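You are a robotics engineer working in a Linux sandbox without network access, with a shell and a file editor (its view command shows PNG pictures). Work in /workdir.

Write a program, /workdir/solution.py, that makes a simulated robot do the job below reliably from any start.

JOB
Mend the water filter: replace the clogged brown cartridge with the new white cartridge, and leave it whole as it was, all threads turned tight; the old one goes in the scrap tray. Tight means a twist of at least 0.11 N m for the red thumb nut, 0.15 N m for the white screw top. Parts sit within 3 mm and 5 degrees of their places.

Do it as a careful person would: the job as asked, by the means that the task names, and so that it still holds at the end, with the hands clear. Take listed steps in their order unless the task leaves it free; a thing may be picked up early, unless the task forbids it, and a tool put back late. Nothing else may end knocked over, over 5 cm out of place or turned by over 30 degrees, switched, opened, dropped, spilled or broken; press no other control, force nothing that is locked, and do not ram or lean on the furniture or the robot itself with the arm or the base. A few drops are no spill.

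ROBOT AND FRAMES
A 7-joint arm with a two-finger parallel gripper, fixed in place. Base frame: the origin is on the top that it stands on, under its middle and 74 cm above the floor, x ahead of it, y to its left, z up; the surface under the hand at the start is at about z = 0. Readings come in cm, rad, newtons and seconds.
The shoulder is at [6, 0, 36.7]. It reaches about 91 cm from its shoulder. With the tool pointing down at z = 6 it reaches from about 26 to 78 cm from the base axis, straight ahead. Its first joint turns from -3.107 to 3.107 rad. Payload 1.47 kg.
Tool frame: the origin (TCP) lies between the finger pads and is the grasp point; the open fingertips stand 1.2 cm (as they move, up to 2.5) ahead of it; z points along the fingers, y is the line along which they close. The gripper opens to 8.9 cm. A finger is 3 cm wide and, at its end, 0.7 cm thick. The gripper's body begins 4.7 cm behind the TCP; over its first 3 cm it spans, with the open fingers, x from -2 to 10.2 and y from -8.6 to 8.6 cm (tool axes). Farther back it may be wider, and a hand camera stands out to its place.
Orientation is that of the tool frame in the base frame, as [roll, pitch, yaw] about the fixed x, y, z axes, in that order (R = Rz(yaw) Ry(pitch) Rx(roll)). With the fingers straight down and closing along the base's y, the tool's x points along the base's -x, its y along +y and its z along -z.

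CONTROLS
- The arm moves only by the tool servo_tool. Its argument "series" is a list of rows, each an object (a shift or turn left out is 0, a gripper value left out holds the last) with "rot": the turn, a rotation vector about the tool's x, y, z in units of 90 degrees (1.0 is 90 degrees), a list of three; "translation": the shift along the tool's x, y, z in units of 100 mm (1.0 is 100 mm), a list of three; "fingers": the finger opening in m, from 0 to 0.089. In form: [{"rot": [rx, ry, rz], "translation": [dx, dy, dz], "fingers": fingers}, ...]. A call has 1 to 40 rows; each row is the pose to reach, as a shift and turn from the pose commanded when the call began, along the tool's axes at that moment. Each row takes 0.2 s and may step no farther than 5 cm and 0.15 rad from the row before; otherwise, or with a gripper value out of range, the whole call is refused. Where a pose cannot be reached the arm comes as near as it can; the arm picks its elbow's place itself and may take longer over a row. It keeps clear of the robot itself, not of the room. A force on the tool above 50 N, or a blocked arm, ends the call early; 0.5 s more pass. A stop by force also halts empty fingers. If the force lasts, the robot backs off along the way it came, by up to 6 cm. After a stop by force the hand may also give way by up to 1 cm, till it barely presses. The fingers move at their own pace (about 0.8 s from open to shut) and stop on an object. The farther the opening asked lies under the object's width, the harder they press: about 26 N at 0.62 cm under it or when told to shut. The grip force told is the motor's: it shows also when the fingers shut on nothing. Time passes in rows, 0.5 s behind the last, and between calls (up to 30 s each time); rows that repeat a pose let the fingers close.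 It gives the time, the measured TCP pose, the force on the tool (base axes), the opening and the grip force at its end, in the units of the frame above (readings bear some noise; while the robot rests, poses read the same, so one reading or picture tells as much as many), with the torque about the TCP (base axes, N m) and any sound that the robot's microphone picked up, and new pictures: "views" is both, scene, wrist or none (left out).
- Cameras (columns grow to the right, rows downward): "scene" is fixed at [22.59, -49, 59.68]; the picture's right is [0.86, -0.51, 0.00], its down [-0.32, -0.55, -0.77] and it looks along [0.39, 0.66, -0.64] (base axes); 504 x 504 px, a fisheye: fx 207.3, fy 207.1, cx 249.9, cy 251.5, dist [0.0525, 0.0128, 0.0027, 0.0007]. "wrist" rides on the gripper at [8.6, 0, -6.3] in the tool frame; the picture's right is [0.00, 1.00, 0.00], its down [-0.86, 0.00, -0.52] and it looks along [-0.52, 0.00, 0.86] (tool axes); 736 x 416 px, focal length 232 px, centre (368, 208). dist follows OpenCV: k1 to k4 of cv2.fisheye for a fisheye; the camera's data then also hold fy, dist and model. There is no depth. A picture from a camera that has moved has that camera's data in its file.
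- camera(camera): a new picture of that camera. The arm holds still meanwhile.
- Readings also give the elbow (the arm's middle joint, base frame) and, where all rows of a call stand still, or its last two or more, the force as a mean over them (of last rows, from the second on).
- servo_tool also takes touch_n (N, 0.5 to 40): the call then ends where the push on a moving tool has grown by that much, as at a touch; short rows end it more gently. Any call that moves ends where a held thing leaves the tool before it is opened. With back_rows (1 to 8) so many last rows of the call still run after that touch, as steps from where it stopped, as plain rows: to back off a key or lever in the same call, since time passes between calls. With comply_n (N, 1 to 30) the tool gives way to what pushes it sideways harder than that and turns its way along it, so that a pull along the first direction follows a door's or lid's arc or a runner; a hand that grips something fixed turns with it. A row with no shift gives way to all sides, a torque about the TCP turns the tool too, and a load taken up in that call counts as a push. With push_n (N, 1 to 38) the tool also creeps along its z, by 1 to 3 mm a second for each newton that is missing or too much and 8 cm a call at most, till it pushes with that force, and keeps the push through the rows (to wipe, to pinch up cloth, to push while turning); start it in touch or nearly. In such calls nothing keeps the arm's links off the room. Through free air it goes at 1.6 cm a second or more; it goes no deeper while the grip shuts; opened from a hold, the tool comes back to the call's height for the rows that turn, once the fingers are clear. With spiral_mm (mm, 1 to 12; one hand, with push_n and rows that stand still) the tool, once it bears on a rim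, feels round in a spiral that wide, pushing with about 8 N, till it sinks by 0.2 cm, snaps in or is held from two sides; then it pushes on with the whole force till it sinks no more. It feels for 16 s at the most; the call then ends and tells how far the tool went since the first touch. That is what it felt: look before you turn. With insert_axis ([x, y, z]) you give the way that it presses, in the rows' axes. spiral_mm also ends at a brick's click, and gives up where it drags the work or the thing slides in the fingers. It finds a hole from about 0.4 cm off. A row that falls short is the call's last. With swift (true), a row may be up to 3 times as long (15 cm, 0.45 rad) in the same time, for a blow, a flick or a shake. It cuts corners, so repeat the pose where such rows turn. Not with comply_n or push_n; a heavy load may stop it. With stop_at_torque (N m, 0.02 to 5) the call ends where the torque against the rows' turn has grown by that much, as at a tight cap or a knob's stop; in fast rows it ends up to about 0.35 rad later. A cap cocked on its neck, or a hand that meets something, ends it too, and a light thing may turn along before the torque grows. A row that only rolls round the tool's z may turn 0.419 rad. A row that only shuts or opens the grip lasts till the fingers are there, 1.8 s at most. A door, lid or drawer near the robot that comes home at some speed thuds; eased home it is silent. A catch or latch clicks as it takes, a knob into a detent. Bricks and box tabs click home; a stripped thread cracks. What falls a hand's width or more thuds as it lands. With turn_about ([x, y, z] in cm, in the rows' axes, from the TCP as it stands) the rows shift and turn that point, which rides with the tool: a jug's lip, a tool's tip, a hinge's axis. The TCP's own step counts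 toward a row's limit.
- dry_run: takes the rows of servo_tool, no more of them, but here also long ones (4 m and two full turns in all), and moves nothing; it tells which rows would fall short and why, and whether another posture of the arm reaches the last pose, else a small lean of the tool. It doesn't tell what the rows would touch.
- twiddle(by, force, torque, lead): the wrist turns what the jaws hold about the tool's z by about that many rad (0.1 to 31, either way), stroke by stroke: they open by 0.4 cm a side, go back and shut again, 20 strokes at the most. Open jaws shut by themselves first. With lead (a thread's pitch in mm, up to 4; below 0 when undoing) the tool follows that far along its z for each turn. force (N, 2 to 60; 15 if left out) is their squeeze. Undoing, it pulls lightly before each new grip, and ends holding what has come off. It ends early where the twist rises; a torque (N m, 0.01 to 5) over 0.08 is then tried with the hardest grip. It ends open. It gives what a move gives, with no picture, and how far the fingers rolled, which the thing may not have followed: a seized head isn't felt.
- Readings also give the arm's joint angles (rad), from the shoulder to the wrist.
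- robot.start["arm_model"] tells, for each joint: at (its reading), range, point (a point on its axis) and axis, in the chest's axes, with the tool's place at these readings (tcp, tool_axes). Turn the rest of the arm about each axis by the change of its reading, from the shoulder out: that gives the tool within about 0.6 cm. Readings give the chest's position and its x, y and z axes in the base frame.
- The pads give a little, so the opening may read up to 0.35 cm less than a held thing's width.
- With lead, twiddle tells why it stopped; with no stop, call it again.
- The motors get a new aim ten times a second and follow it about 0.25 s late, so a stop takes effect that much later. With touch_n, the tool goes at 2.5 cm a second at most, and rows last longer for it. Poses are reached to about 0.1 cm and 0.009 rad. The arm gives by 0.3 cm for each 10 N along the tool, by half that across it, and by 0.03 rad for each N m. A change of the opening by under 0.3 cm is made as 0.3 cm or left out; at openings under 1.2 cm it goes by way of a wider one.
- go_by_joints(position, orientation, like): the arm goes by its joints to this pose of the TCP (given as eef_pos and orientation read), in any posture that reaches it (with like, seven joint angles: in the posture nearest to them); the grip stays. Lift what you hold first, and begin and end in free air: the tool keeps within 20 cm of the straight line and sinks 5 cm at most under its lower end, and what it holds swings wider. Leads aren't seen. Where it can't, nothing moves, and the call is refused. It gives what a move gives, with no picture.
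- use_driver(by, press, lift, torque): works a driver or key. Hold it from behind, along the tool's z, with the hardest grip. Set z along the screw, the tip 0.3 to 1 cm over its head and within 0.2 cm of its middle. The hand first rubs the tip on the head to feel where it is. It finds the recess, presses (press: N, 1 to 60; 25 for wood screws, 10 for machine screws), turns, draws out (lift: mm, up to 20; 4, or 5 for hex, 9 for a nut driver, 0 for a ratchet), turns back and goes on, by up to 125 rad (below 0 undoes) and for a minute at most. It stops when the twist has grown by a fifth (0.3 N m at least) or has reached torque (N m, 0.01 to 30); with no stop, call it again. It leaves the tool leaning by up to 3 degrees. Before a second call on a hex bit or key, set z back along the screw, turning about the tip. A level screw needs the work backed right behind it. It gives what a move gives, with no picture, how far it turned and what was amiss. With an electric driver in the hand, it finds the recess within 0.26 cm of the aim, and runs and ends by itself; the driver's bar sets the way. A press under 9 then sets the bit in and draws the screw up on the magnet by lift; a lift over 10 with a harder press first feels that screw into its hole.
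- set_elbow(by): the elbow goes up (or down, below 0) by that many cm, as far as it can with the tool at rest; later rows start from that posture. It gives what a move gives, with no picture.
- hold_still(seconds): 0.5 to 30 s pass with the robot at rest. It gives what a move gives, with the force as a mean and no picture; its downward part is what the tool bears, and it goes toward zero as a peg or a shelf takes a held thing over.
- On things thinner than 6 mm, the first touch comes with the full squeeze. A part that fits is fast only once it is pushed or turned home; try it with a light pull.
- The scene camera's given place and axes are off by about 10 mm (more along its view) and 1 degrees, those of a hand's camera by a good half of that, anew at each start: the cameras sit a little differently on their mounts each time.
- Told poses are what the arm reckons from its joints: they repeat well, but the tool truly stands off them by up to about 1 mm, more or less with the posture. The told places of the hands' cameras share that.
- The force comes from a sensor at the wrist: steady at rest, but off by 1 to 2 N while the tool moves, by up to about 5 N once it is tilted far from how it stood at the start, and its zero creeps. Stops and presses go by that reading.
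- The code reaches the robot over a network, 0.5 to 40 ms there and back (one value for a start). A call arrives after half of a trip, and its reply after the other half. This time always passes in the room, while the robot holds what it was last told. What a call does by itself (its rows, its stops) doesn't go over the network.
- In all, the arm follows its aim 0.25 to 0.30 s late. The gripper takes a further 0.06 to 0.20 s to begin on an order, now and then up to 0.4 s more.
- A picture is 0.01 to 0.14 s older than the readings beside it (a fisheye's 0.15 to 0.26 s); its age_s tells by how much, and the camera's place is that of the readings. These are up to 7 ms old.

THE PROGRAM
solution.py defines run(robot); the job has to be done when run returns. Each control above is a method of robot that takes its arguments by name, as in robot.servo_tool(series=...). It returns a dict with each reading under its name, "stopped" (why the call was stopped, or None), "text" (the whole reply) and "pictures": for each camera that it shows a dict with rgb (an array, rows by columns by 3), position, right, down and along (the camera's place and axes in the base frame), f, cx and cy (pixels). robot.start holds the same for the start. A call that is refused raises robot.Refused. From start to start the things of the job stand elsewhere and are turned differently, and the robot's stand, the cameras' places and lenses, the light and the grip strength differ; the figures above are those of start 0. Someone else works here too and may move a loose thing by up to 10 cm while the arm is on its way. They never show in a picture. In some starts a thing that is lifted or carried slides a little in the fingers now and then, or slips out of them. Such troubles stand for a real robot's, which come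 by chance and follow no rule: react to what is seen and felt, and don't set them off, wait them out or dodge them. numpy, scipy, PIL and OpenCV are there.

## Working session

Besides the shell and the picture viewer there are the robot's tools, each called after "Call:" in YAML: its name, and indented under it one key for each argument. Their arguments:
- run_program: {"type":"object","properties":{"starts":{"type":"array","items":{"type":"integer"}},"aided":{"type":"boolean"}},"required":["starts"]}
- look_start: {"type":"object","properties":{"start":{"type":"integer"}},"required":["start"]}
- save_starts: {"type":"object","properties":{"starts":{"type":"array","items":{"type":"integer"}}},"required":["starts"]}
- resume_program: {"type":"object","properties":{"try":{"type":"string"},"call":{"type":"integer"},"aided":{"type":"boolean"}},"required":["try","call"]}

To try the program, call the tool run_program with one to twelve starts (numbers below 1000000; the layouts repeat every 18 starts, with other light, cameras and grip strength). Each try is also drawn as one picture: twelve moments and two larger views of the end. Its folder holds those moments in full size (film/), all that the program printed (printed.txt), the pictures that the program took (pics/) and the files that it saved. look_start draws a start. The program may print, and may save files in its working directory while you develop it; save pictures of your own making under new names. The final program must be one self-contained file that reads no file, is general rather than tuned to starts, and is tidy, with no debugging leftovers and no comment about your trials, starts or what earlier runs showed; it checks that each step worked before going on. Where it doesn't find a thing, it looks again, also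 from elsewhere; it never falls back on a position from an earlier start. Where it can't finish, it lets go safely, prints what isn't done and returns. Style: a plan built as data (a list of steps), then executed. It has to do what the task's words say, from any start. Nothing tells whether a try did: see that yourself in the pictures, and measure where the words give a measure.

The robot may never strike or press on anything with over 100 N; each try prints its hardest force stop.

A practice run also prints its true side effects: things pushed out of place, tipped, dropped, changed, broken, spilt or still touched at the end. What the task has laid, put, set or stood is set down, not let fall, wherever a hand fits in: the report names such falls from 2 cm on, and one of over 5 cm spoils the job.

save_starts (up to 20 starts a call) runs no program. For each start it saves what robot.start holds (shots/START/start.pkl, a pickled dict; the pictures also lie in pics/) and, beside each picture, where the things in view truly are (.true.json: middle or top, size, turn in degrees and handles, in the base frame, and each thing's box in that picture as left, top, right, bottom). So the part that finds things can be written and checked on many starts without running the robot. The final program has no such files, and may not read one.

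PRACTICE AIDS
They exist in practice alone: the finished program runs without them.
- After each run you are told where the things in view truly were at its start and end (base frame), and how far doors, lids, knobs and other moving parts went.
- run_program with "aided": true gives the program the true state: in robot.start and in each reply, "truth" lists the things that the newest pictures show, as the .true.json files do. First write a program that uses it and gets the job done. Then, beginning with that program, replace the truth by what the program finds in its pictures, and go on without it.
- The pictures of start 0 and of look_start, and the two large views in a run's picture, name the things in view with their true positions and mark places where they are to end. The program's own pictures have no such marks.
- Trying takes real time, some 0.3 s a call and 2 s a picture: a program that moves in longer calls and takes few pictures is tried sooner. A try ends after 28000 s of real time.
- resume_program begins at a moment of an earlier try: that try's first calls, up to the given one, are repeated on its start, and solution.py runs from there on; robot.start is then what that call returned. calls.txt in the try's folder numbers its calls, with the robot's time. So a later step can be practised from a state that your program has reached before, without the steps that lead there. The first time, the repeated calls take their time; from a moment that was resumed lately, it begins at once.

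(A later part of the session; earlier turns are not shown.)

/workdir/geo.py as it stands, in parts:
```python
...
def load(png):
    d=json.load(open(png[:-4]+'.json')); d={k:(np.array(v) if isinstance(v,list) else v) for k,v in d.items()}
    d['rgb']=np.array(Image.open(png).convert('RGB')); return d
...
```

```bash
mkdir -p /workdir/src; cd /workdir
cat > src/a_head.py <<'EOF'
"""Replace the clogged cartridge of the water filter.

The filter is a stack of parts on an upright rod.  The program surveys the table with the hand camera,
takes the stack off part by part, swaps the cartridge and builds the stack up again.  Parts low on the
rod are held with a leaning hand, so that the rod passes beside the gripper's body.
Lengths are in cm, angles in rad, forces in N and twists in N m.
"""
from dataclasses import dataclass, field

import cv2
import numpy as np
from scipy import ndimage
from scipy.optimize import least_squares
from scipy.spatial.transform import Rotation

UP = np.array([0.0, 0.0, 1.0])
EOF
cat > src/b_geom.py <<'EOF'


# ---------------------------------------------------------------- geometry

class Trouble(Exception):
    """A step could not be done."""


def unit(v):
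    v = np.asarray(v, float)
    return v / np.maximum(np.linalg.norm(v, axis=-1, keepdims=True), 1e-12)


def turn(rotvec):
    return cv2.Rodrigues(np.asarray(rotvec, float))[0]


def turn_between(start, end):
    """The rotation vector, in the outer frame, that takes one orientation to another."""
    return Rotation.from_matrix(end @ start.T).as_rotvec()


def tilt_to(axis):
    """The least rotation that takes the vertical to this axis."""
    normal = np.cross(UP, axis)
    if np.linalg.norm(normal) < 1e-9:
        return np.eye(3) if axis[2] > 0 else turn([np.pi, 0, 0])
    return turn(unit(normal) * np.arctan2(np.linalg.norm(normal), axis[2]))


def level(heading):
    return np.array([np.cos(heading), np.sin(heading), 0.0])


def at_height(point, z):
    return np.array([point[0], point[1], z])


def hand_axes(heading, lean=0.0):
    """Tool axes, fingers down, the camera's side toward the heading and the hand leaning that way."""
    x = level(heading)
    return np.column_stack([x, np.cross(-UP, x), -UP]) @ turn([0, -lean, 0])


@dataclass
class Pose:
    p: np.ndarray
    R: np.ndarray

    def apply(self, points):
        return np.asarray(points) @ self.R.T + self.p

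    def local(self, points):
        return (np.asarray(points) - self.p) @ self.R

    def __matmul__(self, other):
        return Pose(self.apply(other.p), self.R @ other.R)

    def inverse(self):
        return Pose(-self.p @ self.R, self.R.T)

    def shifted(self, shift):
        return Pose(self.p + shift, self.R)

    def raised_to(self, z):
        return Pose(at_height(self.p, z), self.R)

    def toward(self, other, share):
        return Pose(self.p + share * (other.p - self.p), turn(share * turn_between(self.R, other.R)) @ self.R)
EOF
cat > src/c_kin.py <<'EOF'


# ---------------------------------------------------------------- the arm's kinematics

class Kinematics:
    """Forward and inverse kinematics from the arm model that the robot tells."""

    def __init__(self, start):
        model = start["arm_model"]
        chest = Pose(np.array(start["chest position"], float), np.array(start["chest axes"], float).T)
        self.rest = np.array(model["at"], float)
        self.low, self.high = np.array(model["range"], float).T
        self.points = chest.apply(model["point"])
        self.axes = unit(np.array(model["axis"], float) @ chest.R.T)
        self.tool = Pose(chest.apply(model["tcp"]), Rotation.from_euler("xyz", start["orientation"]).as_matrix())
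        self.shoulder = self.points[0]

    def chain(self, joints):
        """The tool's pose, and a point and the axis of each joint."""
        R, t = np.eye(3), np.zeros(3)
        points, axes = np.empty((7, 3)), np.empty((7, 3))
        for i, change in enumerate(joints - self.rest):
            points[i], axes[i] = R @ self.points[i] + t, R @ self.axes[i]
            R = R @ turn(self.axes[i] * change)
            t = points[i] - R @ self.points[i]
        return Pose(R @ self.tool.p + t, R @ self.tool.R), points, axes

    def solve(self, goal, joints, rounds=40):
        """Joint angles near the given ones that reach the goal, or None."""
        joints = np.array(joints, float)
        for _ in range(rounds):
            tool, points, axes = self.chain(joints)
            error = np.r_[(goal.p - tool.p) / 30, turn_between(tool.R, goal.R)]
            size = np.linalg.norm(error)
            if size < 1e-3:
                return joints
            jacobian = np.vstack([np.cross(axes, tool.p - points).T / 30, axes.T])
            step = jacobian.T @ np.linalg.solve(jacobian @ jacobian.T + (1e-4 + 0.02 * size) * np.eye(6), error)
            joints += step * min(1.0, 0.5 / np.abs(step).max())
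        return None

    def margin(self, joints):
        """How far the posture is from the joints' ends and from a stretched elbow."""
        return min((joints - self.low).min(), (self.high - joints).min(), joints[3] - 0.55)

    def postures(self, goal, near):
        """Elbow-up postures that reach the goal, the nearest to the given one first."""
        offset = goal.p - 24 * goal.R[:, 2] - self.shoulder
        azimuth = np.arctan2(offset[1], offset[0])
        roll = np.pi + azimuth - np.arctan2(goal.R[1, 1], goal.R[0, 1]) - np.pi / 2
        seeds = [near] + [[azimuth, 0.1, 0.0, 2.1, wrist, bend, roll - wrist]
                          for wrist, bend in ((0, 0.8), (1.4, 0.8), (-1.4, 0.8), (0, -0.6), (2.4, 0.8), (-2.4, 0.8))]
        found = []
        for seed in seeds:
            joints = self.solve(goal, seed)
            if joints is None:
                continue
            joints[::2] = (joints[::2] + np.pi) % (2 * np.pi) - np.pi
            if self.margin(joints) > 0.12 and abs(joints[2]) < 1.3 \
                    and all(np.abs(joints - other).max() > 0.4 for other in found):
                found.append(joints)
        return sorted(found, key=lambda joints: np.abs(joints - near).sum() + 3 * abs(joints[2]))

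    def follow(self, joints, start, end):
        """The postures along a straight move of the tool, or None where it can't be followed."""
        count = int(max(np.linalg.norm(end.p - start.p) / 3, np.linalg.norm(turn_between(start.R, end.R)) / 0.2)) + 1
        path = [joints]
        for share in np.arange(1, count + 1) / count:
            joints = self.solve(start.toward(end, share), joints, 12)
            if joints is None or self.margin(joints) < 0.1 or np.abs(joints - path[-1]).max() > 0.45:
                return None
            path.append(joints)
        return path
EOF
cat > e10.py <<'EOF'


def run(robot):
    import time
    kin=Kinematics(robot.start); last=robot.start
    T={t['name']:t for t in robot.start['truth']}
    c=np.array(T['water filter base']['centre']); 
    def go(pose):
        nonlocal last
        q=np.array(last['joint angles'])
        for like in kin.postures(pose,q):
            try:
                last=robot.go_by_joints(position=[float(v) for v in pose.p],orientation=[float(v) for v in Rotation.from_matrix(pose.R).as_euler('xyz')],like=[float(v) for v in like])
            except robot.Refused as e:
                print('refused',e); continue
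            print('go',np.round(pose.p,1),np.round(like,2),np.round(np.array(last['joint angles'])-like,2),last['time_s'],last['stopped'])
            last=robot.servo_tool(series=[{}],views='wrist')
            return True
        print('no posture',pose.p); return False
    p=np.array(last['eef_pos'])
    last=robot.servo_tool(series=[{'translation':[0,0,-(42-p[2])/10*k/4]} for k in range(1,5)])
    d=p-kin.shoulder; az0=np.arctan2(d[1],d[0])
    go(Pose(at_height(kin.shoulder+40*level(az0),42),hand_axes(az0,-0.4)))
    d=c-kin.shoulder; az=np.arctan2(d[1],d[0])
    sg=1 if az0>az else -1
    for da,r,h in ((0.9,36,0.0),(0.45,50,0.6),(0,32,0.0),(-0.45,50,-0.6),(-0.9,36,0.0)):
        go(Pose(at_height(kin.shoulder+r*level(az+sg*da),42),hand_axes(az+sg*(da+h),-0.4)))
    for h in (-2.4,-0.8,0.8,2.4):
        go(Pose(at_height(c,27),hand_axes(az-sg*0+h*sg,0)))
    for h,l,s,z in ((2.4,0.5,10,26),(2.4,-0.4,-6,28),(2.4,0,0,20.5)):
        go(Pose(at_height(c+s*level(az+h*sg),z),hand_axes(az+h*sg,l)))
EOF
cat src/a_head.py src/b_geom.py src/c_kin.py e10.py > solution.py; python3 -c "
exec(open('solution.py').read())
import pickle,time
s=pickle.load(open('shots/4/start.pkl','rb')); k=Kinematics(s); q=np.array(s['joint angles'])
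print(k.chain(q)[0].p, s['eef_pos'])
np.set_printoptions(precision=2,suppress=True)
t=time.time()
for h in np.arange(0,6.2,0.8): print(h,k.postures(Pose(np.array([30,-38,25.]),hand_axes(h,0.66)),q))
print(time.time()-t)
"
```

```text
[ 44.94345519 -11.14165733  36.6209678 ] [44.92, -11.19, 36.62]
0.0 [array([-0.72,  0.38, -0.06,  1.82, -0.43,  1.46, -0.62]), array([-1.69,  0.73,  1.18,  1.76, -0.91,  1.81, -0.27])]
0.8 [array([-0.76,  0.56,  0.2 ,  1.76,  2.3 , -1.15,  2.24]), array([-0.68,  0.08, -0.05,  2.27, -0.81,  1.  , -1.01]), array([-1.17,  0.09,  0.45,  2.27, -0.85,  1.03, -0.98])]
1.6 [array([-1.04,  0.16,  0.47,  2.34,  1.89, -0.63,  2.01]), array([-0.9 , -0.15, -0.08,  2.59, -1.27,  0.36, -1.44])]
2.4000000000000004 [array([-1.05, -0.14,  0.16,  2.61,  1.44,  0.11,  1.59]), array([-2.05, -0.32,  1.1 ,  2.6 ,  1.59,  0.36,  1.56]), array([-0.56, -0.15, -0.32,  2.62,  1.37,  0.05,  1.63]), array([-1.12,  0.02, -0.25,  2.48, -1.78, -0.38, -1.86])]
3.2 [array([-1.3 , -0.02,  0.07,  2.41,  0.95,  0.81,  1.14]), array([-1.97, -0.03,  0.73,  2.41,  0.97,  0.82,  1.13]), array([-1.25,  0.42, -0.22,  1.97, -2.18, -0.98, -2.16])]
4.0 [array([-1.24,  0.28, -0.04,  1.97,  0.57,  1.33,  0.74]), array([-2.  ,  0.38,  0.8 ,  1.99,  0.33,  1.22,  0.93]), array([-1.22,  0.83, -0.14,  1.31, -2.51, -1.47, -2.41])]
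4.800000000000001 [array([-1.27,  0.53,  0.18,  1.58,  0.15,  1.66,  0.36]), array([-1.82,  0.73,  0.92,  1.58, -0.2 ,  1.67,  0.66])]
5.6000000000000005 [array([-0.77,  0.55, -0.2 ,  1.54, -0.07,  1.7 , -0.27]), array([-1.64,  0.82,  1.03,  1.49, -0.61,  1.89,  0.17])]
0.0990750789642334
```

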